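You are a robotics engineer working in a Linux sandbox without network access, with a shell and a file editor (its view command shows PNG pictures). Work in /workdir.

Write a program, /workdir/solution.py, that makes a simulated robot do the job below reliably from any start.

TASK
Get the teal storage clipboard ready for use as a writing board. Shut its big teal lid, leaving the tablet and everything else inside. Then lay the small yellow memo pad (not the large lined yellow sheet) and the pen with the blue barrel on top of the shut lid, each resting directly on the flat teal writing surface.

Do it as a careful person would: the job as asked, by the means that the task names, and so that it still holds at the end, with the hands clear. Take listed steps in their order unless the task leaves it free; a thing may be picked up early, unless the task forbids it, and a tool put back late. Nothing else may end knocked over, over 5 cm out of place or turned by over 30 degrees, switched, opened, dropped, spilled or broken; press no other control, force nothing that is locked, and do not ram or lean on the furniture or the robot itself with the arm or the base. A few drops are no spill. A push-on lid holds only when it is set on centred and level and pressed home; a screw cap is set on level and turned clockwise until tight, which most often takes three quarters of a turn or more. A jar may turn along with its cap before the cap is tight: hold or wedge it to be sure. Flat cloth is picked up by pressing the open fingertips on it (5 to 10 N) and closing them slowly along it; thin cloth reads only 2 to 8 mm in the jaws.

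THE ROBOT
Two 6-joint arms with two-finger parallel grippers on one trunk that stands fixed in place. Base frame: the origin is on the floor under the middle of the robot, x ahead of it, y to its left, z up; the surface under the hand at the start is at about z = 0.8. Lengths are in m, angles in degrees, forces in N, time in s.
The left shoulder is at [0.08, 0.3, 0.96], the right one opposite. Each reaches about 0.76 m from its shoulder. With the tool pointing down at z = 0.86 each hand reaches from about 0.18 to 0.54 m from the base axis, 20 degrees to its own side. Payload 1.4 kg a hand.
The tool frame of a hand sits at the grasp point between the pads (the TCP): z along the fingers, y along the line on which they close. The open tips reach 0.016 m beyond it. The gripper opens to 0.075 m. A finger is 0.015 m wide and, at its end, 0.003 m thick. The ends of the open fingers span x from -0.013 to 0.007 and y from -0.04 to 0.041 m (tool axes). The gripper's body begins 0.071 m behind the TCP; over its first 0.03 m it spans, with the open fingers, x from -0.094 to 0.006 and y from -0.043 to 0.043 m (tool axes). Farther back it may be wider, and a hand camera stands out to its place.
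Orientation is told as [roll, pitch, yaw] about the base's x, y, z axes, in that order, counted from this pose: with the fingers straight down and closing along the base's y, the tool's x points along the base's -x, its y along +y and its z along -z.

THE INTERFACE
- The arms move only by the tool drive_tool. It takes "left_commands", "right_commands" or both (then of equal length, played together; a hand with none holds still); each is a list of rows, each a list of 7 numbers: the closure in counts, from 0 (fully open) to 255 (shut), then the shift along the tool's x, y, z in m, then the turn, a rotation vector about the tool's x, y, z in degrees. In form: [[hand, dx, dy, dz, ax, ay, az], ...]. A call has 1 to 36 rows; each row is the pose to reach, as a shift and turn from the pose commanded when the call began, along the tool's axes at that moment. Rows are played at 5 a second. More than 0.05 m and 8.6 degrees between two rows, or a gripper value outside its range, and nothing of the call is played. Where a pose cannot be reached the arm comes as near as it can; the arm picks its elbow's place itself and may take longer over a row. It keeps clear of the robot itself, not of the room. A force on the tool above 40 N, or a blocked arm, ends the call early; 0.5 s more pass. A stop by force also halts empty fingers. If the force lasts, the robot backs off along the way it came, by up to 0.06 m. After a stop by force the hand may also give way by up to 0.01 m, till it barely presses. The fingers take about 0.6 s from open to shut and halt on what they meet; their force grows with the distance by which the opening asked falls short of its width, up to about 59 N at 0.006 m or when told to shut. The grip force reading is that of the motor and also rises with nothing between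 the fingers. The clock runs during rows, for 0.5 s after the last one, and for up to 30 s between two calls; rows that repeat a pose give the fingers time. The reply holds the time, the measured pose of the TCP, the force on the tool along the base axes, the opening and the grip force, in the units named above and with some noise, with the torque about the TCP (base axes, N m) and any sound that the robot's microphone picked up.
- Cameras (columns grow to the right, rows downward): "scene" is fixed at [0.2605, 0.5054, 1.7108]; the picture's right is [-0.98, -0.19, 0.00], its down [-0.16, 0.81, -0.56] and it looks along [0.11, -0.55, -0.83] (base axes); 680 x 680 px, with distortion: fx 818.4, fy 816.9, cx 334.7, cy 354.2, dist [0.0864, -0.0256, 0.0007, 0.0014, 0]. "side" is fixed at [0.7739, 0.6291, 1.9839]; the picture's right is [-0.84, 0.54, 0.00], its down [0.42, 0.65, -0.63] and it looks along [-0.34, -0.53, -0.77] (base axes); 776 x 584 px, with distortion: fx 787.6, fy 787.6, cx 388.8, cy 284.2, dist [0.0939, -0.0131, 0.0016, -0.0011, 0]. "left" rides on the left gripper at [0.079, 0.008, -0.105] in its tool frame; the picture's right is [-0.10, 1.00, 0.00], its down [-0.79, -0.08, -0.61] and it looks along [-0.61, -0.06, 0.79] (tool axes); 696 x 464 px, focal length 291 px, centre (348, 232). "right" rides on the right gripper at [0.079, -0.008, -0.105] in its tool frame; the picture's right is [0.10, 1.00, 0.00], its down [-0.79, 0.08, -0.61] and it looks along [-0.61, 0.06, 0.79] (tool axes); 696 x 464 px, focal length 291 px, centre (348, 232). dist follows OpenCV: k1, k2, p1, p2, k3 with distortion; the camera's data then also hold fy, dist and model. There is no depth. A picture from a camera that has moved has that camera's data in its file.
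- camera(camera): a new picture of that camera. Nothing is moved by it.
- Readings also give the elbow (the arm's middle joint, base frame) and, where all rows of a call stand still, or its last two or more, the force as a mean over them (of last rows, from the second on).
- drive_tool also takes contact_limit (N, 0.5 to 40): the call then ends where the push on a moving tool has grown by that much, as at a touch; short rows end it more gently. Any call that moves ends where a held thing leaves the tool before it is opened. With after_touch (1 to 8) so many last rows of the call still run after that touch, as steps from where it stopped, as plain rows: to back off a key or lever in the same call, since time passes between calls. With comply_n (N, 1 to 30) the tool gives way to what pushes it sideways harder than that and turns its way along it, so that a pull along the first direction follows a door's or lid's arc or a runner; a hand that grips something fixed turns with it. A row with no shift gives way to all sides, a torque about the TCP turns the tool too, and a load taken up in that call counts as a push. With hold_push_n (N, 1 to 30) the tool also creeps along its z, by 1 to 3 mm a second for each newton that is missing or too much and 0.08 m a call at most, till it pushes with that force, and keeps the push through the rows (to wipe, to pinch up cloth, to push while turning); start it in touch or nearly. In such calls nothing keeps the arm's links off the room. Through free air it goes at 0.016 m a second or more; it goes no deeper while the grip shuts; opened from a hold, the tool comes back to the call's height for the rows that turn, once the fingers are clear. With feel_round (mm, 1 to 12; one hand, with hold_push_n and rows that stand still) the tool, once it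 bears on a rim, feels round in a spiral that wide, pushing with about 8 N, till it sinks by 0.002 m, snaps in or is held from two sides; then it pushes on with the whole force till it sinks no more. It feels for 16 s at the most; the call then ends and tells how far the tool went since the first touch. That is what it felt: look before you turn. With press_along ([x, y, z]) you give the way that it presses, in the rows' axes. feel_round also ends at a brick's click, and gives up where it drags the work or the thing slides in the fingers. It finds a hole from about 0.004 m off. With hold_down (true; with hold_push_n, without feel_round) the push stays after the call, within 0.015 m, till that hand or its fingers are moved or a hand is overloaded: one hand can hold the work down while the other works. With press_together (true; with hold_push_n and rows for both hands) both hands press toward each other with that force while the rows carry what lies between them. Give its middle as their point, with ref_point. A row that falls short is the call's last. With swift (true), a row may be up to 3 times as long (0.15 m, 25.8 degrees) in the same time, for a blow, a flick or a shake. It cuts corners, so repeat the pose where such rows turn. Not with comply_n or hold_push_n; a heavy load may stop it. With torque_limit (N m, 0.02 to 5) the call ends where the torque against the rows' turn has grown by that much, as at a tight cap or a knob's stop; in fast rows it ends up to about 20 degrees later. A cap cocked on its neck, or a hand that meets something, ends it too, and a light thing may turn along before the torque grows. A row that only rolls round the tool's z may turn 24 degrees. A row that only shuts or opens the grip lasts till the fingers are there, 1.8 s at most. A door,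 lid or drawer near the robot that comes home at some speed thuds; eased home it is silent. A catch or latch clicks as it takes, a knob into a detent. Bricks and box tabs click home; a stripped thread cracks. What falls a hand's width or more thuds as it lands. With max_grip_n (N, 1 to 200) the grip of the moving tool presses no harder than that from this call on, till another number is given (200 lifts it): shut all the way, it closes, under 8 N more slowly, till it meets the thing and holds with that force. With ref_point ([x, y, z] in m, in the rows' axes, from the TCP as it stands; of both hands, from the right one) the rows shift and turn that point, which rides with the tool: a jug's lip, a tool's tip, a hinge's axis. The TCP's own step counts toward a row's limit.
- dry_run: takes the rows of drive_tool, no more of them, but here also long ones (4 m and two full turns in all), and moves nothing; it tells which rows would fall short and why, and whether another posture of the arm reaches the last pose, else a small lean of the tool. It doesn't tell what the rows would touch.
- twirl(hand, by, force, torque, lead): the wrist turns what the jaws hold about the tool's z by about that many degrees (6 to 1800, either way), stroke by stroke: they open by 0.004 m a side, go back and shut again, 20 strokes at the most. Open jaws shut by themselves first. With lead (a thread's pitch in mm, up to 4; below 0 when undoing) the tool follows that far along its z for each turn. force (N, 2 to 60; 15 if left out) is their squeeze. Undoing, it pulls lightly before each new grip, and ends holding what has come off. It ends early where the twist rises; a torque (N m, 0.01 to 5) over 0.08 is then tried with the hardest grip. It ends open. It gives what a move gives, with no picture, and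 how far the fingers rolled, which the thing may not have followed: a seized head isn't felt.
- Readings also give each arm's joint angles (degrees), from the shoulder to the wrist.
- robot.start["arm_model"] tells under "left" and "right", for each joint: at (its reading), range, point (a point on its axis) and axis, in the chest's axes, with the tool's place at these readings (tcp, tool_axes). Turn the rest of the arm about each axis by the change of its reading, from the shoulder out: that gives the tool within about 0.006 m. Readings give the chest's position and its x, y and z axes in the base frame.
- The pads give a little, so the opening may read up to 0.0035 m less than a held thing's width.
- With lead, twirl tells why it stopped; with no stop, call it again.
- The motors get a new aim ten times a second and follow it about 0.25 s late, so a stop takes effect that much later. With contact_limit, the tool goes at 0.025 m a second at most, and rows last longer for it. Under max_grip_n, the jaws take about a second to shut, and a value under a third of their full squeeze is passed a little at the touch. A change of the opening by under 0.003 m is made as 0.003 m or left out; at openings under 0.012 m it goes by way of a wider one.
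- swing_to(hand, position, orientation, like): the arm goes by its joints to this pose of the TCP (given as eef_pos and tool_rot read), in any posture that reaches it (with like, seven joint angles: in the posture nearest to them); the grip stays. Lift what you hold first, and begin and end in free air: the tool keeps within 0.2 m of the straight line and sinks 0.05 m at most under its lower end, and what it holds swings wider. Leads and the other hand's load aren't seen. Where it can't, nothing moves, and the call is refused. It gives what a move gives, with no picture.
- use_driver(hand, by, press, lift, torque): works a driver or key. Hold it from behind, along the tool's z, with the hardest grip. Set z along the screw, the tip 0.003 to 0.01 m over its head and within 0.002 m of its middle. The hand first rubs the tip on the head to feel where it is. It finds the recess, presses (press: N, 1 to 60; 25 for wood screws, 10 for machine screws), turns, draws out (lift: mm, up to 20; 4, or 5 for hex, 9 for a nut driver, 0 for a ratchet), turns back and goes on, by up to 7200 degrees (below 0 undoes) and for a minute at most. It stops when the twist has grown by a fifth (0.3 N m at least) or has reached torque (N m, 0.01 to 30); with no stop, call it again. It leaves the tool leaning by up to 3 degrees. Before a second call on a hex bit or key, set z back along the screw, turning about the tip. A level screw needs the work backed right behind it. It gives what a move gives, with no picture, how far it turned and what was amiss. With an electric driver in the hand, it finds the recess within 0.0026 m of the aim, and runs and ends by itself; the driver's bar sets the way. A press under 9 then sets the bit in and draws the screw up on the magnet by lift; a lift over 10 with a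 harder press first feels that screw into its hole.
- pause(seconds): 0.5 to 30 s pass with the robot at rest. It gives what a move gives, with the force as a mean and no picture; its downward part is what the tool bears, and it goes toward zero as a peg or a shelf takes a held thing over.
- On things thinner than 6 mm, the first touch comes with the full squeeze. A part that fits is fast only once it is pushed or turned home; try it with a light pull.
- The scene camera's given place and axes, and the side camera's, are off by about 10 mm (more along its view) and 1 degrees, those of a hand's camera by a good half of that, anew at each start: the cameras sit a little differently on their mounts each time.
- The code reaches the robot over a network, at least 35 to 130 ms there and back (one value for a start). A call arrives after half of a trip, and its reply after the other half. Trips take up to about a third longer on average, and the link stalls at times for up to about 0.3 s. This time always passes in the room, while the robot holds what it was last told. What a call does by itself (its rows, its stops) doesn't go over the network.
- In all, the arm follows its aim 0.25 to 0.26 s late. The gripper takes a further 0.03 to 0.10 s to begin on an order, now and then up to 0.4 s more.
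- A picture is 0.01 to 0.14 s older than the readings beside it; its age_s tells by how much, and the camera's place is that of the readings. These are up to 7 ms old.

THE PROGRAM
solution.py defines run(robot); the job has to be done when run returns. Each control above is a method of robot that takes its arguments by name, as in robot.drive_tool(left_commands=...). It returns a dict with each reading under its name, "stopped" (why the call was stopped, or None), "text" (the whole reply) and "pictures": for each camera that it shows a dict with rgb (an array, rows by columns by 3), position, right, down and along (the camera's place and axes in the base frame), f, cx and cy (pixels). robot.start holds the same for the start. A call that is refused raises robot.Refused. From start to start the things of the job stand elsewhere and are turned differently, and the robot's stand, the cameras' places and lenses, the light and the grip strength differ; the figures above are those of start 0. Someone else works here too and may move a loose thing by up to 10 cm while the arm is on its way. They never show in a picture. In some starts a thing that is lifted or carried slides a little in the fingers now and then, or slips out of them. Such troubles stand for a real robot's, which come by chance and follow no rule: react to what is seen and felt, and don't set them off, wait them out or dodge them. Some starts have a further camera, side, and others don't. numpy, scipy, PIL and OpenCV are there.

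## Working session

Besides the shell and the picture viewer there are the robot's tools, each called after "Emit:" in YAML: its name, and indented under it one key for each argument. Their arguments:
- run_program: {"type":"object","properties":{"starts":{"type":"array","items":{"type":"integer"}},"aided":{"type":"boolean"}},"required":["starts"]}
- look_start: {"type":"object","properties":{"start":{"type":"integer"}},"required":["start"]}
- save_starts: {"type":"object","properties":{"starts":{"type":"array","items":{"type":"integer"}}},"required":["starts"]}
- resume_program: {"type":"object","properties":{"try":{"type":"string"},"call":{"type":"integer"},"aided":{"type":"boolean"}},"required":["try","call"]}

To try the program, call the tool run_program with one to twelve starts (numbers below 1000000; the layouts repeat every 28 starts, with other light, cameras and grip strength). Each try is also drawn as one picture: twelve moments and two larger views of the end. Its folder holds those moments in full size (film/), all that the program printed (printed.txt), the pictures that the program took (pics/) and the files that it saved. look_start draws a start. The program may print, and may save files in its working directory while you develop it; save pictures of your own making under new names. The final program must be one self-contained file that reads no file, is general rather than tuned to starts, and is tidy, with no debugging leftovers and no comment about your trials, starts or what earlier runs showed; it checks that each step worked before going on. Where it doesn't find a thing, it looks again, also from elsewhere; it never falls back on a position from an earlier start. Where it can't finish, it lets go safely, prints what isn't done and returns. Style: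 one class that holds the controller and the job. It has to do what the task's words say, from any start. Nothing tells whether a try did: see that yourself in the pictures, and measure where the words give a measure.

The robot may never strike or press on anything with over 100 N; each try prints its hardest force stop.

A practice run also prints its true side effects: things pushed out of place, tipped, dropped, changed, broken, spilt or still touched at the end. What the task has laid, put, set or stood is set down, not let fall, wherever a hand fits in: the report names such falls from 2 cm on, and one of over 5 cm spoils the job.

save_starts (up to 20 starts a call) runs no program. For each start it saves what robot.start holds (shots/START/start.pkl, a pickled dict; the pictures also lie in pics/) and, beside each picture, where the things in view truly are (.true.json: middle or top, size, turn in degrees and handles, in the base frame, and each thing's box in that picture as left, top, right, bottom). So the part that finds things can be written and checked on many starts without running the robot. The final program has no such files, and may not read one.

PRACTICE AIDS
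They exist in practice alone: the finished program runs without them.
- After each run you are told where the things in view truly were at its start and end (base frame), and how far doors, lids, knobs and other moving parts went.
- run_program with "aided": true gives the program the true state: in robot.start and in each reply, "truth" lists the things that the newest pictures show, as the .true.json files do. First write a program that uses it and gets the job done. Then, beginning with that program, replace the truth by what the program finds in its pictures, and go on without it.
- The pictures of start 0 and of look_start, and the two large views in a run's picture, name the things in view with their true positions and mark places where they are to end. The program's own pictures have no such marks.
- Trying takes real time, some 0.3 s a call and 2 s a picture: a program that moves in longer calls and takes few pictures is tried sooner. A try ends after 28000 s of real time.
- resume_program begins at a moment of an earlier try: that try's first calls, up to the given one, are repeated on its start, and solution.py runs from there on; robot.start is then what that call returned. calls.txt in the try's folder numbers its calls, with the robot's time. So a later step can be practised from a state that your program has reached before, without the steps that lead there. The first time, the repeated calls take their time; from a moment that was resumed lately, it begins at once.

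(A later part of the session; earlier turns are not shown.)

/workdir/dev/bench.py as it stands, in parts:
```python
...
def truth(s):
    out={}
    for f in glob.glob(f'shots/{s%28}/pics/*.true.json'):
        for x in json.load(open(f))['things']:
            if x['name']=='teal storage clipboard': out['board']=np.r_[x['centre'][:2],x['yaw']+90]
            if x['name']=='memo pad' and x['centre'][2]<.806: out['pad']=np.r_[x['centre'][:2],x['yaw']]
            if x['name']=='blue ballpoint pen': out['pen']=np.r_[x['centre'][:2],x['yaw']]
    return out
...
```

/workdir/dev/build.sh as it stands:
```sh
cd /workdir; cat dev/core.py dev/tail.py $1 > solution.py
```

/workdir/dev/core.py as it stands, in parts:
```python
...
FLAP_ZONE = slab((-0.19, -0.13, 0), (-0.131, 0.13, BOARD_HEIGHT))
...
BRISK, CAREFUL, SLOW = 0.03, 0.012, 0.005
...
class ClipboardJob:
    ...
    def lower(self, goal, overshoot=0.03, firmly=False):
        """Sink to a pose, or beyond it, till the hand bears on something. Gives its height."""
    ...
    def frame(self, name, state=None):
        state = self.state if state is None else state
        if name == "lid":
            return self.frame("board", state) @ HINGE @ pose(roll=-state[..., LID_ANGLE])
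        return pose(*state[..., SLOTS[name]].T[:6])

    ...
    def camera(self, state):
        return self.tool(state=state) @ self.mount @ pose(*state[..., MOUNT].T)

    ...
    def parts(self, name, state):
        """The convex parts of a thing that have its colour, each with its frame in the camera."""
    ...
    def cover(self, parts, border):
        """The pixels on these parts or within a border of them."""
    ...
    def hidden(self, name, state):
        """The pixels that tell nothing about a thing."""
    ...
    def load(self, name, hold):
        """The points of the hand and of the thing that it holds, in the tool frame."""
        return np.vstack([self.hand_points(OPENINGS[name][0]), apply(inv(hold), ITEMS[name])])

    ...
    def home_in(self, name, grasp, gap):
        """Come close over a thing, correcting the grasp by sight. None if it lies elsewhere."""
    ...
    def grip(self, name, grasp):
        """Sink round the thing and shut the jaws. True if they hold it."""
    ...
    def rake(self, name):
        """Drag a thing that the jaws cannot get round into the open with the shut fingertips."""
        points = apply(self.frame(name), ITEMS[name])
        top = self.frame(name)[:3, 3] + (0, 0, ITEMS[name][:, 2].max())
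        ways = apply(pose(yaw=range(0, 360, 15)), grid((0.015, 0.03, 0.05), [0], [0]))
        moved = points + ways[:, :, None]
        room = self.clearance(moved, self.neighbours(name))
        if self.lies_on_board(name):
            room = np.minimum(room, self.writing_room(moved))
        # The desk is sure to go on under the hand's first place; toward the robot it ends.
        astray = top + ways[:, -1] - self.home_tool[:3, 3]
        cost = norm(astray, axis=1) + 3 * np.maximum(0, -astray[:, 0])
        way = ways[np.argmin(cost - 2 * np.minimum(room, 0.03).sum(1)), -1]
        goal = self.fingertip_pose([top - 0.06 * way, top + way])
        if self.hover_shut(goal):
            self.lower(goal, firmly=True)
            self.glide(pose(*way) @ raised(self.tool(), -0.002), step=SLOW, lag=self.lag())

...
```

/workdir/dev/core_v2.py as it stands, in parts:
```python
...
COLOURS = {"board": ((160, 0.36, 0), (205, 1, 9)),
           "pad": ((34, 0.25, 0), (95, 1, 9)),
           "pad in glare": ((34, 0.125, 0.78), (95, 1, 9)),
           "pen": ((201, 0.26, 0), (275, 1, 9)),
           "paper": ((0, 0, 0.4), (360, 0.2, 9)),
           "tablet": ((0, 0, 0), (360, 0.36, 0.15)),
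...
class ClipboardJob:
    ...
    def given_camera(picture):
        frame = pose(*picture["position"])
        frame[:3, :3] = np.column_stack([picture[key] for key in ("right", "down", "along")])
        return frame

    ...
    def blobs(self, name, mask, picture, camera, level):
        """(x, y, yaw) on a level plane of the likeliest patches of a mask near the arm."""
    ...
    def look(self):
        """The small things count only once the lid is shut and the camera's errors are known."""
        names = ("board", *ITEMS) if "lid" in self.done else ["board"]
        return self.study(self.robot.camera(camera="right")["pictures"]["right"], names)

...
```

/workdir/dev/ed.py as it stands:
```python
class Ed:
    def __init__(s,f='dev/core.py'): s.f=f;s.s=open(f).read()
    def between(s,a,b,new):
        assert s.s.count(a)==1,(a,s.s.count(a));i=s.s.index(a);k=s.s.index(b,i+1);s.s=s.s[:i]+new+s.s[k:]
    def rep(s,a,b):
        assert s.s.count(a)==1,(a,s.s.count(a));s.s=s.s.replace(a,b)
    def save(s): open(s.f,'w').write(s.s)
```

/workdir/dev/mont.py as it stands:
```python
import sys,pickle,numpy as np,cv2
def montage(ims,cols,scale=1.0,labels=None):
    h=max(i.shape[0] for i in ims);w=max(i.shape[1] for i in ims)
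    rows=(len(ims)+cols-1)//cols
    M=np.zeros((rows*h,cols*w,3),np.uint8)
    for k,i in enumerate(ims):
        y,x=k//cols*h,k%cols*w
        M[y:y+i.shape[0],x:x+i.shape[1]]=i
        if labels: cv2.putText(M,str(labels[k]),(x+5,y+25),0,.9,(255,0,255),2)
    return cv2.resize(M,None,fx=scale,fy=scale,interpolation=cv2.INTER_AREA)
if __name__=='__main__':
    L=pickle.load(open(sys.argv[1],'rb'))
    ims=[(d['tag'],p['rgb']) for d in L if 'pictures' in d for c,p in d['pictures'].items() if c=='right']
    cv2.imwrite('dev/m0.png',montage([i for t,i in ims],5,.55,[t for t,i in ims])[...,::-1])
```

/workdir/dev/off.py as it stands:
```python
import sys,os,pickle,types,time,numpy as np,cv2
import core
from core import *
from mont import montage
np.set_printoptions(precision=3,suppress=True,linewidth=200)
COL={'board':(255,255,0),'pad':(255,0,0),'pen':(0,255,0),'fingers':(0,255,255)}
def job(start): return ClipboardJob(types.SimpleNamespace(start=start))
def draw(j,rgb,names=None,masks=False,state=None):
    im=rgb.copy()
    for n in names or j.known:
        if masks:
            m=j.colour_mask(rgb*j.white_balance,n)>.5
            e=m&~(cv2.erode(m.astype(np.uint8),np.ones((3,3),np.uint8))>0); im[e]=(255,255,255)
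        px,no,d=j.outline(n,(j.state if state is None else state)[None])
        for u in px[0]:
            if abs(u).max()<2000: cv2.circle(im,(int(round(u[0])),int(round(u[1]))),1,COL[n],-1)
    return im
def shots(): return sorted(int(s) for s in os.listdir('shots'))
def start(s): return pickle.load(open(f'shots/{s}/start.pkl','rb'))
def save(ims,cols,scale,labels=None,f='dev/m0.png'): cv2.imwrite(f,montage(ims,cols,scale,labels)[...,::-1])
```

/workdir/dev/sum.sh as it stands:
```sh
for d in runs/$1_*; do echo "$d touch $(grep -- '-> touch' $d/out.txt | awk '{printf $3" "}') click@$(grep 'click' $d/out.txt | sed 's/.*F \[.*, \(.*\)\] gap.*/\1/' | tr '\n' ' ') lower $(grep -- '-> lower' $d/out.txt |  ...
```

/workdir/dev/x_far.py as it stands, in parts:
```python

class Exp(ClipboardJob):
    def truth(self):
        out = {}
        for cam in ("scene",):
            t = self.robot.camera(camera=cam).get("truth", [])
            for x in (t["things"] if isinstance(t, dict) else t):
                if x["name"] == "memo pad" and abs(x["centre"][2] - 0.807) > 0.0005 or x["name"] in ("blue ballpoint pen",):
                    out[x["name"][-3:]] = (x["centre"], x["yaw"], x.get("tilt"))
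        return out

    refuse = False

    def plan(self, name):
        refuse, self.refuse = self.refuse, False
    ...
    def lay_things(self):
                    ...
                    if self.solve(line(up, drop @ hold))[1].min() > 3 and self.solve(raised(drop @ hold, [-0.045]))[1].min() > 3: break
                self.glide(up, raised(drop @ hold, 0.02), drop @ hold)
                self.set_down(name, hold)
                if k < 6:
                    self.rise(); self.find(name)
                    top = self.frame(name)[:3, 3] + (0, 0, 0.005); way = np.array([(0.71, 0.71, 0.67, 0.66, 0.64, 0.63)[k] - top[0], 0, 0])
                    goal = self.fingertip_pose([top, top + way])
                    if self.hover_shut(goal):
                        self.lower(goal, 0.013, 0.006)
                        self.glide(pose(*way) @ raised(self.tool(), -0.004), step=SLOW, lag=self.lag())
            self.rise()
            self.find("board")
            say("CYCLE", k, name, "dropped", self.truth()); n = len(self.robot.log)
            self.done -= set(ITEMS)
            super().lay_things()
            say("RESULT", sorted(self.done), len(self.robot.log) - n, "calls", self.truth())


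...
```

View /workdir/dev/m0.png

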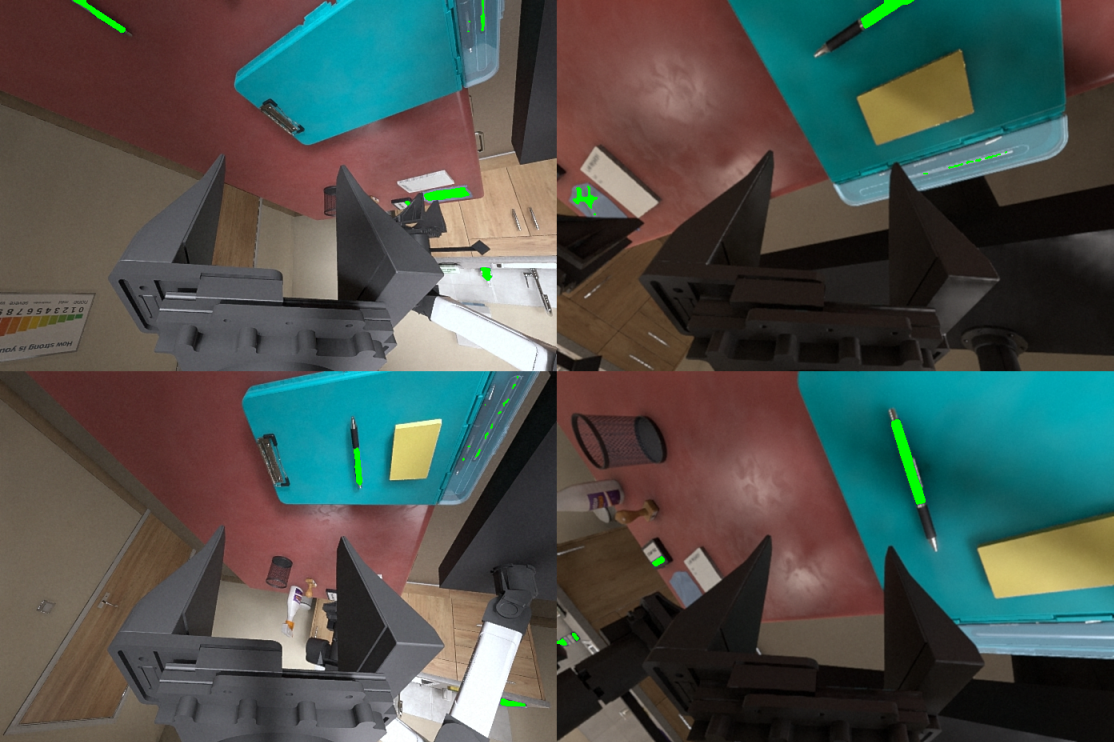

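```bash
cd /workdir && cat > dev/pm2.py <<'EOF'
from pm import *
def one(d):
    L=pickle.load(open(d+'/log.pkl','rb'));j=job(L[0][2]);P=[];F=[]
    if not L[0][3] or len(L[0][3][0])!=40: return
    ids=[i for i,l in enumerate(L) if l[3] and l[3][3]]
    for i in ids[::max(1,len(ids)//40)]:
        n,kw,rep,x=L[i]
        j.state,j.known,j.reading,seen=x
        rgb=rep['pictures']['right']['rgb']*j.white_balance
        hsv=cv2.cvtColor(cv2.GaussianBlur((rgb / 255).astype(np.float32), (0, 0), 0.8)+.08,cv2.COLOR_RGB2HSV)
        s=cv2.medianBlur(hsv[...,1]*((hsv[...,0]>HUE)&(hsv[...,0]<275)),3)
        c=j.cover(j.parts('pen',j.state),6) if 'pen' in j.known else np.zeros(s.shape,bool)
        f=j.cover([(inv(j.camera(j.state))@j.frame('board'),FLAP_ZONE)],0)&~c&~j.hidden('pen',j.state)
        if 'pen' in seen: P.append(np.sort(s[c])[-10])
        if f.any(): F.append(s[f].max())
    return '%s pen min %.2f med %.2f | flap max %.2f med %.2f'%(d[5:],min(P),np.median(P),max(F),np.median(F))
HUE=int(sys.argv[1])
if __name__=='__main__':
    print(*Pool(2).map(one,sorted(glob.glob('runs/01[03467]*'))),sep='\n')
EOF
python3 dev/pm2.py 212
```

```text
010_start30 pen min 0.57 med 0.60 | flap max 0.05 med 0.00
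010_start34 pen min 0.54 med 0.62 | flap max 0.06 med 0.00
010_start35 pen min 0.57 med 0.62 | flap max 0.09 med 0.00
010_start38 pen min 0.58 med 0.61 | flap max 0.26 med 0.00
010_start40 pen min 0.39 med 0.51 | flap max 0.09 med 0.00
010_start41 pen min 0.45 med 0.54 | flap max 0.15 med 0.00
013_start33 pen min 0.51 med 0.59 | flap max 0.13 med 0.00
013_start68 pen min 0.57 med 0.65 | flap max 0.18 med 0.00
014_start29 pen min 0.45 med 0.61 | flap max 0.11 med 0.00
014_start94 pen min 0.47 med 0.59 | flap max 0.14 med 0.00
016_start122 pen min 0.56 med 0.61 | flap max 0.16 med 0.00
016_start63 pen min 0.51 med 0.61 | flap max 0.13 med 0.00
017_start112 pen min 0.57 med 0.61 | flap max 0.13 med 0.00
017_start115 pen min 0.50 med 0.53 | flap max 0.16 med 0.00
017_start116 pen min 0.53 med 0.56 | flap max 0.07 med 0.00
017_start119 pen min 0.58 med 0.61 | flap max 0.01 med 0.00
017_start121 pen min 0.52 med 0.53 | flap max 0.22 med 0.00
017_start123 pen min 0.52 med 0.56 | flap max 0.08 med 0.00
```

```bash
cd /workdir && cat > dev/e1.py <<'EOF'
from ed import Ed
e=Ed()
e.rep('''           "pen": ((201, 0.26, 0), (275, 1, 9)),
''','''           "pen": ((201, 0.17, 0), (275, 1, 9)),
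           "deep blue": ((212, 0.3, 0), (275, 1, 9)),
''')
e.between('''    @staticmethod
    def colour_mask''','    def blobs(','''    def colour_mask(self, rgb, name):
        smooth = cv2.GaussianBlur((rgb / 255).astype(np.float32), (0, 0), 0.8)
        mask = cv2.inRange(cv2.cvtColor(smooth + 0.08, cv2.COLOR_RGB2HSV), *COLOURS[name])
        size = 7 if name == "pen" else 3
        mask = cv2.morphologyEx(mask, cv2.MORPH_CLOSE, np.ones((size, size), np.uint8))
        if name == "pen":
            # Glare and shade make parts of the barrel as pale as the bluish flap, but not all.
            patches = cv2.connectedComponents(mask)[1]
            mask *= np.isin(patches, patches[self.colour_mask(rgb, "deep blue") > 0])
        return cv2.medianBlur(mask, 3).astype(np.float32) / 255

''')
e.rep('''        before = self.frame(name)
        if name not in self.look():
            return False
''','''        """Whether a new picture shows a thing, or failing that its colour, where it was."""
        before = self.frame(name)
        if name not in self.look():
            shown = self.cover(self.parts(name, self.state), 0) & ~self.hidden(name, self.state)
            return self.masks[name][shown].sum() > 0.65 * shown.sum()
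''')
e.save()
EOF
python3 dev/e1.py; cat > dev/fx.py <<'EOF'
from off import *
from bench import truth
import core_v2
for C in (core_v2.ClipboardJob,ClipboardJob):
  res={}
  for s in shots():
    st=start(s);j=C(types.SimpleNamespace(start=st));T=truth(s)
    for nm in ('pen','pad'):
      for cam in ('scene','side'):
        if cam not in st['pictures'] or nm not in T: continue
        p=st['pictures'][cam];b=j.blobs(nm,j.colour_mask(p['rgb'],nm),p,j.given_camera(p),.81)[:2]
        ok=[norm(np.array(x[:2])-T[nm][:2])<.08 for x in b]
        res.setdefault((nm,cam),[]).append('1' if ok[:1]==[True] else '2' if any(ok) else 'x' if ok else '-')
  for k,v in res.items(): print(k,''.join(v))
EOF
python3 dev/fx.py
```

```text
('pen', 'scene') 11111111111211111111111111111111111111-1111111111x1111
('pen', 'side') 111121111111111111-x1111111111111111111-11211111111111
('pad', 'scene') 1111111-11-11-111111111-x1111111112-1-1-1-x1111111111-
('pad', 'side') 1111111112111x1111-1111-1111111x1111111x1111111111111-
('pen', 'scene') 11111111111111111111111111111111111111-111111111111111
('pen', 'side') 111111111111111111111111111111111111111111111111111111
('pad', 'scene') 1111111-11-11-111111111-x1111111112-1-1-1-x1111111111-
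('pad', 'side') 1111111112111x1111-1111-1111111x1111111x1111111111111-
```

```bash
cd /workdir && python3 - <<'EOF'
for f in ('dev/x_far.py','dev/x_drop.py'):
    s=open(f).read()
    s=s.replace('''class Exp(ClipboardJob):
''','''class Exp(ClipboardJob):
    def pick(self, name, grasp, gap):
        grasp = self.home_in(name, grasp, gap)
        return grasp is not None and self.grip(name, grasp)

''').replace('self.lower(goal, 0.013, 0.006)','self.lower(goal, firmly=True)').replace('-0.004), step=SLOW','-0.002), step=SLOW')
    open(f,'w').write(s)
EOF
cat dev/cs.py; sed -i 's/-> pick/-> grip/g' dev/cs.py; sh dev/build.sh dev/x_far.py; python3 -c "import solution"
```

```text
import sys,glob,re,ast
for d in sorted(glob.glob(f'runs/{sys.argv[1]}_*')):
    print(d); ev=None
    for l in open(d+'/out.txt'):
        if l.startswith('CYCLE'):
            _,k,name,_,t=l.split(' ',4); t=ast.literal_eval(t); ev=[k,name,str(t.get(name)).replace(' ','')]
        elif ev and l.strip().startswith('-> pick'): ev.append('pick'+l.split()[2][0])
        elif ev and l.strip().startswith('-> rake'): ev.append('rake')
        elif ev and l.strip().startswith('handle'): ev.append(l.split()[1])
        elif ev and 'stopped in' in l: ev.append('STOP:'+l.split('hand): ')[1][:28])
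        elif 'Error' in l: print(l)
        elif l.startswith('RESULT'):
            m=re.match(r'RESULT (\[.*?\]) (\d+) calls (.*)',l); t=ast.literal_eval(m[3])
            print(' '.join(ev),'=>',len(ast.literal_eval(m[1])),m[2],[v[0][2] for v in t.values()]); ev=None
```

Emit:
run_program:
  starts: [123,147]
  aided: true

```text
start 123: the program ran to its end; ended at 1376 s after 751 calls; force stops 1, the hardest at 40 N; side effects: clipboard was pushed out of place; picture: runs/019_start123/film.png
truly, at the start (base frame, m): teal clipboard lid middle [0.449, 0.132, 0.941], turned to 91.0 degrees (shut 0.0, open 110.0); memo pad middle [0.319, -0.241, 0.804], turned 109.0 degrees; teal clipboard writing board top [0.435, 0.134, 0.941], turned 89.0 degrees; blue ballpoint pen middle [0.631, -0.271, 0.805], turned -110.0 degrees; visit form middle [0.445, -0.492, 0.8], its own corners [[0.309, -0.379, 0.8], [0.302, -0.595, 0.801], [0.581, -0.605, 0.8], [0.588, -0.389, 0.8]], 100% lying open; teal clipboard clip middle [0.571, 0.135, 0.941], turned to -0.0 degrees (shut 0.0, open 50.0); tablet volume-down key middle [0.507, -0.094, 0.812], slid to -0.0 (shut 0.0, open 0.001); teal clipboard latch middle [0.425, 0.121, 1.063], turned to -0.0 degrees (shut 0.0, open 30.0); tablet volume-up key middle [0.529, -0.094, 0.812], slid to -0.0 (shut 0.0, open 0.001); memo pad middle [0.313, -0.059, 0.807], turned -91.0 degrees; lab request pad middle [0.425, 0.565, 0.805], turned -84.0 degrees; blue pen button middle [0.654, -0.205, 0.805], slid to -0.0 (shut 0.0, open 0.005); teal storage clipboard middle [0.421, -0.002, 0.814], turned -91.0 degrees; tablet middle [0.47, -0.002, 0.81], turned -90.0 degrees; touch stylus middle [0.251, -0.021, 0.807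], turned 88.0 degrees; black ballpoint pen middle [0.27, -0.011, 0.808], turned -90.0 degrees
truly, at the end (base frame, m): teal clipboard lid middle [0.533, -0.002, 0.826], turned to -0.0 degrees (shut 0.0, open 110.0); memo pad middle [0.58, -0.016, 0.832], turned 91.0 degrees; teal clipboard writing board top [0.52, -0.003, 0.828], turned -88.0 degrees; blue ballpoint pen middle [0.615, -0.019, 0.833], turned 92.0 degrees; lab request pad middle [0.425, 0.565, 0.805], turned -84.0 degrees; teal clipboard latch middle [0.515, -0.125, 0.812], turned to -0.0 degrees (shut 0.0, open 30.0); visit form middle [0.445, -0.492, 0.8], its own corners [[0.309, -0.379, 0.8], [0.302, -0.595, 0.801], [0.581, -0.605, 0.8], [0.588, -0.389, 0.8]], 100% lying open; memo pad middle [0.403, -0.067, 0.807], turned -87.0 degrees; touch stylus middle [0.339, -0.032, 0.807], turned 91.0 degrees; teal clipboard pen flap middle [0.345, -0.01, 0.825], turned to -0.0 degrees (shut 0.0, open 91.0); black ballpoint pen middle [0.358, -0.02, 0.808], turned -87.0 degrees; blue pen button middle [0.617, -0.088, 0.833], slid to -0.0 (shut 0.0, open 0.005); teal storage clipboard middle [0.508, -0.003, 0.814], turned -88.0 degrees; black pen button middle [0.353, 0.049, 0.808], slid to -0.0 (shut 0.0, open 0.005); screen cloth middle [0.392, 0.74, 0.801], its own corners [[0.312, 0.815, 0.801], [0.319, 0.67, 0.801], [0.464, 0.67, 0.801], [0.457, 0.814, 0.801]], 100% lying open; pen pot middle [0.715, 0.47, 0.849], turned -90.0 degrees
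truly, parts that move: teal clipboard lid turns from 0 (shut) to 110 (open) degrees: 91 at the start, -0 to 91 on the way, -0 at the end; teal clipboard clip turns from 0 (shut) to 50 (open) degrees: -0 at the start, -0 to -0 on the way, -0 at the end; tablet volume-down key slides from 0 (shut) to 1 (open) mm: -0 at the start, -0 to -0 on the way, -0 at the end; teal clipboard latch turns from 0 (shut) to 30 (open) degrees: -0 at the start, -0 to 8.3 on the way, -0 at the end; tablet volume-up key slides from 0 (shut) to 1 (open) mm: -0 at the start, -0 to -0 on the way, -0 at the end; blue pen button slides from 0 (shut) to 5 (open) mm: -0 at the start, -0 to -0 on the way, -0 at the end; ink pad lid turns from 0 (shut) to 115 (open) degrees: -0 at the start, -0 to -0 on the way, -0 at the end; teal clipboard pen flap turns from 0 (shut) to 91 (open) degrees: -0 at the start, -0 to -0 on the way, -0 at the end
The clipboard is ready.

start 147: the program ran to its end; ended at 1279 s after 690 calls; force stops 1, the hardest at 40 N; side effects: none; picture: runs/019_start147/film.png
truly, at the start (base frame, m): teal clipboard lid middle [0.449, 0.132, 0.941], turned to 91.0 degrees (shut 0.0, open 110.0); memo pad middle [0.325, -0.25, 0.804], turned 114.0 degrees; teal clipboard writing board top [0.435, 0.134, 0.941], turned 89.0 degrees; blue ballpoint pen middle [0.615, -0.344, 0.805], turned 72.0 degrees; visit form middle [0.445, -0.492, 0.8], its own corners [[0.309, -0.379, 0.8], [0.302, -0.595, 0.801], [0.581, -0.605, 0.8], [0.588, -0.389, 0.8]], 100% lying open; blue pen button middle [0.594, -0.41, 0.805], slid to -0.0 (shut 0.0, open 0.005); teal clipboard clip middle [0.571, 0.135, 0.941], turned to -0.0 degrees (shut 0.0, open 50.0);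 tablet volume-down key middle [0.507, -0.094, 0.812], slid to -0.0 (shut 0.0, open 0.001); teal clipboard latch middle [0.425, 0.121, 1.063], turned to -0.0 degrees (shut 0.0, open 30.0); tablet volume-up key middle [0.529, -0.094, 0.812], slid to -0.0 (shut 0.0, open 0.001); memo pad middle [0.313, -0.059, 0.807], turned -91.0 degrees; lab request pad middle [0.425, 0.565, 0.805], turned -84.0 degrees; teal storage clipboard middle [0.421, -0.002, 0.814], turned -91.0 degrees; tablet middle [0.47, -0.002, 0.81], turned -90.0 degrees; touch stylus middle [0.251, -0.021, 0.807], turned 88.0 degrees; teal clipboard pen flap middle [0.258, 0.0, 0.825], turned to -0.0 degrees (shut 0.0, open 91.0)
truly, at the end (base frame, m): teal clipboard lid middle [0.445, -0.003, 0.826], turned to -0.0 degrees (shut 0.0, open 110.0); memo pad middle [0.35, -0.021, 0.832], turned -97.0 degrees; teal clipboard writing board top [0.432, -0.003, 0.828], turned -91.0 degrees; blue ballpoint pen middle [0.433, -0.004, 0.833], turned 69.0 degrees; lab request pad middle [0.425, 0.565, 0.805], turned -84.0 degrees; teal clipboard latch middle [0.42, -0.125, 0.812], turned to -0.0 degrees (shut 0.0, open 30.0); visit form middle [0.436, -0.484, 0.8], its own corners [[0.298, -0.374, 0.8], [0.296, -0.59, 0.801], [0.575, -0.593, 0.8], [0.577, -0.377, 0.8]], 100% lying open; blue pen button middle [0.407, -0.068, 0.833], slid to -0.0 (shut 0.0, open 0.005); teal storage clipboard middle [0.421, -0.003, 0.814], turned -91.0 degrees; tablet middle [0.47, -0.002, 0.81], turned -90.0 degrees; touch stylus middle [0.251, -0.022, 0.807], turned 88.0 degrees; screen cloth middle [0.392, 0.74, 0.801], its own corners [[0.312, 0.815, 0.801], [0.319, 0.67, 0.801], [0.464, 0.67, 0.801], [0.457, 0.814, 0.801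]], 100% lying open; left top drawer middle [0.494, 0.602, 0.653], slid to 0.0 (shut 0.0, open 0.42); black ballpoint pen middle [0.27, -0.011, 0.808], turned -90.0 degrees; teal clipboard pen flap middle [0.257, 0.0, 0.825], turned to -0.0 degrees (shut 0.0, open 91.0); black pen button middle [0.269, 0.059, 0.808], slid to -0.0 (shut 0.0, open 0.005)
truly, parts that move: teal clipboard lid turns from 0 (shut) to 110 (open) degrees: 91 at the start, -0 to 91 on the way, -0 at the end; blue pen button slides from 0 (shut) to 5 (open) mm: -0 at the start, -0 to -0 on the way, -0 at the end; teal clipboard clip turns from 0 (shut) to 50 (open) degrees: -0 at the start, -0 to -0 on the way, -0 at the end; tablet volume-down key slides from 0 (shut) to 1 (open) mm: -0 at the start, -0 to -0 on the way, -0 at the end; teal clipboard latch turns from 0 (shut) to 30 (open) degrees: -0 at the start, -0 to 9.9 on the way, -0 at the end; tablet volume-up key slides from 0 (shut) to 1 (open) mm: -0 at the start, -0 to -0 on the way, -0 at the end; teal clipboard pen flap turns from 0 (shut) to 91 (open) degrees: -0 at the start, -0 to -0 on the way, -0 at the end; left top drawer slides from 0 (shut) to 420 (open) mm: 0 at the start, 0 to 0 on the way, 0 at the end
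The clipboard is ready.
```

```bash
cd /workdir && python3 dev/cs.py 019; grep -n -B3 "stay ()" runs/019_*/out.txt | cut -c1-230; grep -n "look board" runs/019_start123/out.txt | awk '{print $1,$2,$5,$6}' | awk 'NR%6==0' | tr '\n' ';'
```

```text
runs/019_start123
0 pad ([0.728,-0.23,0.804],103.0,0) (pad) rake (pad) rake (pad) rake (pad) rake (pen) rake (pen) pickT (pen) rake (pen) pickT (pad) rake (pad) rake (pad) rake (pad) rake (pad) pickT => 3 239 [0.832, 0.833]
1 pen ([0.527,-0.282,0.805],104.0,149) (pen) pickT => 3 26 [0.832, 0.833]
2 pad ([0.682,-0.273,0.804],92.0,0) (pad) rake (pad) rake (pad) rake (pad) rake (pad) pickT => 3 87 [0.832, 0.833]
3 pen ([0.674,-0.29,0.805],98.0,180) (pen) rake (pen) pickT => 3 47 [0.832, 0.833]
4 pad ([0.606,-0.003,0.832],91.0,0) (pad) rake (pad) rake (pad) rake (pad) rake (pen) rake => 3 83 [0.832, 0.833]
5 pen ([0.615,-0.019,0.833],92.0,180) => 3 4 [0.832, 0.833]
6 pad ([0.58,-0.016,0.832],91.0,0) => 3 2 [0.832, 0.833]
7 pen ([0.615,-0.019,0.833],92.0,180) => 3 4 [0.832, 0.833]
runs/019_start147
0 pad ([0.626,-0.287,0.804],103.0,0) (pad) rake (pad) pickT (pen) pickT => 3 70 [0.832, 0.833]
1 pen ([0.57,-0.277,0.805],104.0,149) (pen) pickT => 3 26 [0.832, 0.833]
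2 pad ([0.681,-0.235,0.804],89.0,0) (pad) rake (pad) rake (pad) rake (pad) rake (pad) rake (pad) pickT => 3 95 [0.832, 0.833]
3 pen ([0.6,-0.244,0.805],106.0,149) (pen) pickT => 3 26 [0.832, 0.833]
4 pad ([0.648,-0.286,0.804],-87.0,0) (pad) rake (pad) rake (pad) rake (pad) rake (pad) pickT => 3 87 [0.832, 0.833]
5 pen ([0.623,-0.279,0.805],73.0,180) (pen) pickT => 3 30 [0.832, 0.833]
6 pad ([0.361,-0.423,0.805],-142.0,0) (pad) pickT => 3 26 [0.832, 0.833]
7 pen ([0.37,-0.42,0.805],36.0,180) (pen) pickT => 3 26 [0.832, 0.833]
runs/019_start123/out.txt-66-  #43 d 3 <[ 0.318 -0.241  0.815] [  0.  -0. 109.]> low 0.7990 F [-1.8, 1.7, 5.2] gap 0.0551  
runs/019_start123/out.txt-67--> grip True 0.1s
runs/019_start123/out.txt-68-#44 d 26 <[ 0.336 -0.245  0.879] [  0.  -0. 109.]> low 0.8636 F [2.0, 1.2, 0.5] gap 0.04 stopped in row 8 (right hand): the held thing left the tool; the commanded pose is now the measured one 
runs/019_start123/out.txt:69:stay ()
--
runs/019_start123/out.txt-573-  #338 d 2 <[ 0.517 -0.294  0.817] [-47. -23.  71.]> low 0.8041 F [0.0, 0.6, 5.1] gap 0.0  
runs/019_start123/out.txt-574--> lower -0.0042 0.1s
runs/019_start123/out.txt-575-#339 d 21 <[ 0.546 -0.29   0.813] [-43. -21.  69.]> low 0.8000 F [-0.6, 1.4, 0.6] gap 0.0 stopped in row 12 (right hand): the force on the tool passed its limit at 40 N (the readings are from after th
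runs/019_start123/out.txt:576:stay ()
--
runs/019_start123/out.txt-1013-  #592 d 3 <[ 0.35  -0.003  0.846] [  0. -10.  90.]> low 0.8293 F [-0.7, -0.2, 1.0] gap 0.0551  
runs/019_start123/out.txt-1014--> grip True 0.1s
runs/019_start123/out.txt-1015-#593 d 32 <[ 0.38  -0.048  0.877] [  1. -10.  89.]> low 0.8600 F [0.3, 1.8, -0.9] gap 0.037 stopped in row 9 (right hand): the held thing left the tool; the commanded pose is now the measured one 
runs/019_start123/out.txt:1016:stay ()
--
runs/019_start147/out.txt-280-  #172 d 2 <[ 0.567 -0.28   0.819] [-41. -21.  70.]> low 0.8052 F [-1.2, -0.1, 4.9] gap 0.0  
runs/019_start147/out.txt-281--> lower -0.0031 0.1s
runs/019_start147/out.txt-282-#173 d 33 <[ 0.61  -0.277  0.815] [-37. -19.  68.]> low 0.8010 F [0.2, -0.6, 1.5] gap 0.0 stopped in row 15 (right hand): the force on the tool passed its limit at 40 N (the readings are from after th
runs/019_start147/out.txt:283:stay ()
44: #29 [0.416, -0.003,;104: #67 [0.418, -0.004,;287: #172 [0.418, -0.005,;449: #266 [0.421, -0.005,;582: #343 [0.42, -0.005,;649: #380 [0.419, -0.005,;802: #469 [0.419, -0.005,;940: #551 [0.419, -0.005,;1025: #598 [0.419, -0.005,;1102: #645 [0.505, -0.007,;1188: #695 [0.506, -0.006,;1218: #711 [0.507, -0.007,;1248: #727 [0.508, -0.007,;
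```

```bash
cd /workdir && sed -n '/^CYCLE 0/,/^RESULT/p' runs/019_start123/out.txt | grep -E "handle \(|-> plan|-> grip|-> lower|-> home_in|stopped|^  #[0-9]* look.*(pad|pen) " | sed 's/board \[[^]]*\]//' | cut -c1-170 | sed -n 12,52p
```

```text
  -> plan None 0.2s
    -> lower 0.0069 0.1s
  #115 look pad [0.674, -0.232, 0.805, -0.0, 0.0, 98.0] pen [0.76, -0.295, 0.809, 168.0, -9.5, -133.2] | pa 1.00/0.98 pe 1.00/0.87
handle (pad)
  -> plan None 0.1s
    -> lower 0.0052 0.1s
  #132 look pad [0.636, -0.249, 0.814, -0.6, -0.5, 97.8] pen [0.759, -0.296, 0.81, 165.7, -9.8, -133.4] | pa 1.00/0.99 pe 1.00/0.85
handle (pen)
  -> plan None 0.4s
    -> lower 0.0013 0.1s
  #150 look pad [0.638, -0.248, 0.814, 1.2, -0.6, -82.2] pen [0.706, -0.315, 0.805, 0.0, -0.0, -128.6] | pa 0.84/0.96 pe 1.00/0.97
handle (pen)
  -> plan (<[ 0.686 -0.333  0.817] [-27. -27.  65.]>, 0.0340, <[ 0.346 -0.03   0.845] [-27. -27. 110.]>) 0.9s
  -> home_in <[ 0.697 -0.322  0.817] [-27. -27.  64.]> 1.2s
    -> lower 0.0157 0.0s
  -> grip True 0.0s
    -> lower 0.0001 0.1s
  #172 look  pad [0.638, -0.249, 0.814, -1.5, -0.2, 97.6] | bo 0.55/0.97 pa 0.36/0.73
  #174 look pad [0.645, -0.243, 0.805, 0.0, -0.0, -81.0] pen [0.724, -0.314, 0.81, 1.0, -11.2, -131.5] | pa 0.56/0.98 pe 1.00/0.91
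handle (pen)
  -> plan None 1.2s
    -> lower -0.0019 0.1s
  #192 look pad [0.646, -0.243, 0.805, 0.1, -0.0, -81.1] pen [0.69, -0.327, 0.805, 0.0, -0.0, -129.1] | pa 0.58/0.98 pe 1.00/0.92
handle (pen)
  -> plan (<[ 0.684 -0.328  0.817] [-27. -27.  64.]>, 0.0340, <[ 0.344 -0.009  0.845] [-27. -27.  94.]>) 0.8s
  -> home_in <[ 0.684 -0.327  0.817] [-27. -27.  64.]> 1.5s
    -> lower 0.0103 0.0s
  -> grip True 0.1s
    -> lower -0.0043 0.1s
  #220 look  pad [0.64, -0.247, 0.806, 0.3, 0.2, -82.4] | bo 0.54/0.99 pa 0.30/0.96 pe 1.00/0.81
  #222 look pad [0.641, -0.246, 0.806, -0.3, -0.3, 97.7] | pa 0.96/0.92
handle (pad)
  -> plan None 0.2s
    -> lower 0.0011 0.1s
  #236 look  pen [0.354, -0.004, 0.833, 0.0, -0.0, -101.1] | bo 0.54/0.99 pa 1.00/0.60 pe 1.00/0.83
  #238 look  pad [0.623, -0.256, 0.805, -0.0, -0.0, 97.1] pen [0.344, -0.021, 0.833, 0.0, -0.0, -101.5] | bo 0.20/0.95 pa 1.00/0.99 pe 0.79/0.96
handle (pad)
  -> plan None 0.2s
    -> lower 0.0023 0.1s
  #250 look  pen [0.348, -0.024, 0.833, 0.0, -0.0, -100.8] | bo 0.55/0.99 pa 1.00/0.58 pe 1.00/0.80
  #252 look pad [0.604, -0.261, 0.804, -0.0, 0.0, 97.4] pen [0.349, -0.023, 0.833, 0.0, -0.0, -100.8] | bo 0.21/0.92 pa 1.00/0.99 pe 1.00/0.94
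```

```bash
cd /workdir && cp dev/core.py dev/core_v3.py; sh dev/build.sh dev/x_drop.py; python3 -c "import solution"; tail -4 dev/x_drop.py
```

```text
SEED, CYCLES = 1, 8
JOB = Exp
```

Emit:
run_program:
  starts: [145,148]
  aided: true

```text
start 145: the program ran to its end; ended at 712 s after 427 calls; force stops 0; side effects: none; picture: runs/020_start145/film.png
truly, at the start (base frame, m): teal clipboard lid middle [0.449, 0.182, 0.941], turned to 91.0 degrees (shut 0.0, open 110.0); memo pad middle [0.319, -0.161, 0.804], turned -132.0 degrees; teal clipboard writing board top [0.435, 0.184, 0.941], turned 89.0 degrees; blue ballpoint pen middle [0.428, -0.162, 0.805], turned 59.0 degrees; blue pen button middle [0.393, -0.222, 0.805], slid to -0.0 (shut 0.0, open 0.005); visit form middle [0.445, -0.442, 0.8], its own corners [[0.309, -0.329, 0.8], [0.302, -0.545, 0.801], [0.581, -0.555, 0.8], [0.588, -0.339, 0.8]], 100% lying open; teal clipboard clip middle [0.571, 0.185, 0.941], turned to -0.0 degrees (shut 0.0, open 50.0); teal clipboard latch middle [0.425, 0.171, 1.063], turned to -0.0 degrees (shut 0.0, open 30.0); teal storage clipboard middle [0.421, 0.048, 0.814], turned -91.0 degrees; tablet middle [0.47, 0.048, 0.81], turned -90.0 degrees; teal clipboard pen flap middle [0.258, 0.05, 0.825], turned to -0.0 degrees (shut 0.0, open 91.0); tablet volume-down key middle [0.507, -0.044, 0.812], slid to -0.0 (shut 0.0, open 0.001); black ballpoint pen middle [0.27, 0.039, 0.808], turned -90.0 degrees; tablet volume-up key middle [0.529, -0.044, 0.812], slid to -0.0 (shut 0.0, open 0.001); memo pad middle [0.313, -0.009, 0.807], turned -91.0 degrees; tablet power key middle [0.567, -0.044, 0.812], slid to -0.0 (shut 0.0, open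 0.001)
truly, at the end (base frame, m): teal clipboard lid middle [0.446, 0.047, 0.826], turned to -0.0 degrees (shut 0.0, open 110.0); memo pad middle [0.352, 0.048, 0.832], turned -99.0 degrees; teal clipboard writing board top [0.433, 0.048, 0.828], turned -91.0 degrees; blue ballpoint pen middle [0.429, 0.034, 0.833], turned -94.0 degrees; visit form middle [0.445, -0.442, 0.8], its own corners [[0.309, -0.329, 0.8], [0.302, -0.545, 0.801], [0.581, -0.555, 0.8], [0.588, -0.339, 0.8]], 100% lying open; lab request pad middle [0.425, 0.615, 0.805], turned -84.0 degrees; teal clipboard latch middle [0.421, -0.074, 0.812], turned to -0.0 degrees (shut 0.0, open 30.0); blue pen button middle [0.434, 0.103, 0.833], slid to -0.0 (shut 0.0, open 0.005); memo pad middle [0.313, -0.009, 0.807], turned -91.0 degrees; teal storage clipboard middle [0.421, 0.048, 0.814], turned -91.0 degrees; teal clipboard pen flap middle [0.258, 0.051, 0.825], turned to -0.0 degrees (shut 0.0, open 91.0); black ballpoint pen middle [0.27, 0.04, 0.808], turned -90.0 degrees; tablet middle [0.47, 0.048, 0.81], turned -90.0 degrees; pen pot middle [0.715, 0.52, 0.849], turned -90.0 degrees; touch stylus middle [0.251, 0.029, 0.807], turned 88.0 degrees; screen cloth middle [0.392, 0.79, 0.801], its own corners [[0.312, 0.865, 0.801], [0.319, 0.72, 0.801], [0.464, 0.72, 0.801], [0.457, 0.864, 0.801]], 100% lying open
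truly, parts that move: teal clipboard lid turns from 0 (shut) to 110 (open) degrees: 91 at the start, -0 to 91 on the way, -0 at the end; blue pen button slides from 0 (shut) to 5 (open) mm: -0 at the start, -0 to -0 on the way, -0 at the end; teal clipboard clip turns from 0 (shut) to 50 (open) degrees: -0 at the start, -0 to -0 on the way, -0 at the end; teal clipboard latch turns from 0 (shut) to 30 (open) degrees: -0 at the start, -0 to 9.2 on the way, -0 at the end; teal clipboard pen flap turns from 0 (shut) to 91 (open) degrees: -0 at the start, -0 to -0 on the way, -0 at the end; tablet volume-down key slides from 0 (shut) to 1 (open) mm: -0 at the start, -0 to -0 on the way, -0 at the end; tablet volume-up key slides from 0 (shut) to 1 (open) mm: -0 at the start, -0 to -0 on the way, -0 at the end; tablet power key slides from 0 (shut) to 1 (open) mm: -0 at the start, -0 to -0 on the way, -0 at the end
The clipboard is ready.

start 148: the program ran to its end; ended at 703 s after 449 calls; force stops 0; side effects: none; picture: runs/020_start148/film.png
truly, at the start (base frame, m): teal clipboard lid middle [0.449, 0.082, 0.941], turned to 91.0 degrees (shut 0.0, open 110.0); memo pad middle [0.473, -0.262, 0.804], turned 8.0 degrees; teal clipboard writing board top [0.435, 0.084, 0.941], turned 89.0 degrees; blue ballpoint pen middle [0.603, -0.284, 0.805], turned -22.0 degrees; blue pen button middle [0.538, -0.259, 0.805], slid to -0.0 (shut 0.0, open 0.005); tablet volume-down key middle [0.507, -0.144, 0.812], slid to -0.0 (shut 0.0, open 0.001); memo pad middle [0.313, -0.109, 0.807], turned -91.0 degrees; lab request pad middle [0.425, 0.515, 0.805], turned -84.0 degrees; tablet power key middle [0.567, -0.144, 0.812], slid to -0.0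 (shut 0.0, open 0.001); visit form middle [0.445, -0.542, 0.8], its own corners [[0.309, -0.429, 0.8], [0.302, -0.645, 0.801], [0.581, -0.655, 0.8], [0.588, -0.439, 0.8]], 100% lying open; teal storage clipboard middle [0.421, -0.052, 0.814], turned -91.0 degrees; tablet middle [0.47, -0.052, 0.81], turned -90.0 degrees; touch stylus middle [0.251, -0.071, 0.807], turned 88.0 degrees; teal clipboard clip middle [0.571, 0.085, 0.941], turned to -0.0 degrees (shut 0.0, open 50.0); black ballpoint pen middle [0.27, -0.061, 0.808], turned -90.0 degrees; teal clipboard latch middle [0.425, 0.071, 1.063], turned to -0.0 degrees (shut 0.0, open 30.0)
truly, at the end (base frame, m): teal clipboard lid middle [0.446, -0.053, 0.826], turned to -0.0 degrees (shut 0.0, open 110.0); memo pad middle [0.349, -0.096, 0.832], turned -89.0 degrees; teal clipboard writing board top [0.433, -0.053, 0.828], turned -91.0 degrees; blue ballpoint pen middle [0.464, -0.062, 0.833], turned 63.0 degrees; lab request pad middle [0.425, 0.515, 0.805], turned -84.0 degrees; teal clipboard latch middle [0.421, -0.174, 0.812], turned to -0.0 degrees (shut 0.0, open 30.0); blue pen button middle [0.432, -0.123, 0.833], slid to -0.0 (shut 0.0, open 0.005); memo pad middle [0.313, -0.109, 0.807], turned -91.0 degrees; teal storage clipboard middle [0.421, -0.052, 0.814], turned -91.0 degrees; visit form middle [0.445, -0.542, 0.8], its own corners [[0.309, -0.429, 0.8], [0.302, -0.645, 0.801], [0.581, -0.655, 0.8], [0.588, -0.439, 0.8]], 100% lying open; screen cloth middle [0.392, 0.69, 0.801], its own corners [[0.312, 0.765, 0.801], [0.319, 0.62, 0.801], [0.464, 0.62, 0.801], [0.457, 0.764, 0.801]], 100% lying open; touch stylus middle [0.251, -0.071, 0.807], turned 88.0 degrees; black ballpoint pen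 middle [0.27, -0.06, 0.808], turned -90.0 degrees; teal clipboard pen flap middle [0.258, -0.049, 0.825], turned to -0.0 degrees (shut 0.0, open 91.0); teal clipboard clip middle [0.568, -0.055, 0.831], turned to -0.0 degrees (shut 0.0, open 50.0); rubber stamp middle [0.63, 0.585, 0.839], turned -82.0 degrees
truly, parts that move: teal clipboard lid turns from 0 (shut) to 110 (open) degrees: 91 at the start, -0 to 91 on the way, -0 at the end; blue pen button slides from 0 (shut) to 5 (open) mm: -0 at the start, -0 to -0 on the way, -0 at the end; tablet volume-down key slides from 0 (shut) to 1 (open) mm: -0 at the start, -0 to -0 on the way, -0 at the end; tablet power key slides from 0 (shut) to 1 (open) mm: -0 at the start, -0 to -0 on the way, -0 at the end; teal clipboard clip turns from 0 (shut) to 50 (open) degrees: -0 at the start, -0 to -0 on the way, -0 at the end; teal clipboard latch turns from 0 (shut) to 30 (open) degrees: -0 at the start, -0 to 6.6 on the way, -0 at the end; teal clipboard pen flap turns from 0 (shut) to 91 (open) degrees: -0 at the start, -0 to -0 on the way, -0 at the end; ink pad lid turns from 0 (shut) to 115 (open) degrees: -0 at the start, -0 to -0 on the way, -0 at the end
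The clipboard is ready.
```

```bash
cd /workdir && python3 dev/cs.py 020; sh dev/sum.sh 020; sh dev/build.sh; python3 -c "import solution"
```

```text
runs/020_start145
0 pad ([0.349,-0.104,0.804],178.0,0) (pad) rake (pad) pickT (pen) pickT => 3 63 [0.832, 0.833]
1 pen ([0.386,-0.068,0.833],-57.0,31) (pen) pickT => 3 25 [0.832, 0.833]
2 pad ([0.366,-0.015,0.832],-92.0,0) => 3 2 [0.832, 0.833]
3 pen ([0.384,-0.098,0.827],-84.0,36) (pen) (pen) pickF (pen) pickT => 3 44 [0.832, 0.833]
4 pad ([0.367,-0.068,0.832],-161.0,0) (pad) pickT => 3 25 [0.832, 0.833]
5 pen ([0.513,-0.124,0.818],-58.0,138) (pen) pickT => 3 26 [0.832, 0.834]
6 pad ([0.389,-0.111,0.808],-173.0,7) (pad) pickT => 3 25 [0.832, 0.834]
7 pen ([0.495,-0.099,0.824],-92.0,159) (pen) pickT => 3 25 [0.832, 0.833]
runs/020_start148
0 pad ([0.43,-0.197,0.823],-91.0,23) (pad) pickT (pen) pickT => 3 49 [0.832, 0.833]
1 pen ([0.463,-0.267,0.805],163.0,31) (pen) pickT => 3 27 [0.832, 0.833]
2 pad ([0.405,-0.196,0.824],-113.0,22) (pad) pickT => 3 25 [0.832, 0.833]
3 pen ([0.452,-0.212,0.821],116.0,46) (pen) pickT => 3 30 [0.832, 0.833]
4 pad ([0.461,-0.171,0.832],112.0,0) (pad) pickT => 3 26 [0.832, 0.833]
5 pen ([0.525,-0.196,0.827],86.0,41) (pen) pickT => 3 36 [0.832, 0.833]
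6 pad ([0.419,-0.212,0.804],-13.0,0) (pad) pickT => 3 27 [0.832, 0.833]
7 pen ([0.499,-0.198,0.826],63.0,81) (pen) pickT => 3 30 [0.832, 0.833]
runs/020_start145 touch 0.8489 0.8459  click@6.7  lower -0.0005 -0.0010 -0.0001 0.0022 0.0010 0.0016 0.0033 0.0013 0.0007 0.0032 0.0103 -0.0015 -0.0018 0.0010 0.0011 0.0013 0.0040 -0.0015 -0.0017 0.0006 -0.0008 0.0015 0.0031 -0.0002 0.0009  pick True True True True True True False True True True True True True True True True  rake 1 stay 0 looks 93 
runs/020_start148 touch 0.8462 0.8420  click@9.9  lower -0.0017 -0.0011 -0.0003 0.0018 0.0003 0.0012 -0.0011 0.0006 0.0014 0.0003 0.0007 0.0069 -0.0008 0.0001 0.0014 -0.0002 0.0013 0.0012 0.0003 0.0009 0.0024 -0.0019 0.0023 0.0013 -0.0020 0.0004  pick True True True True True True True True True True True True True True True True True  rake 0 stay 0 looks 98 
```

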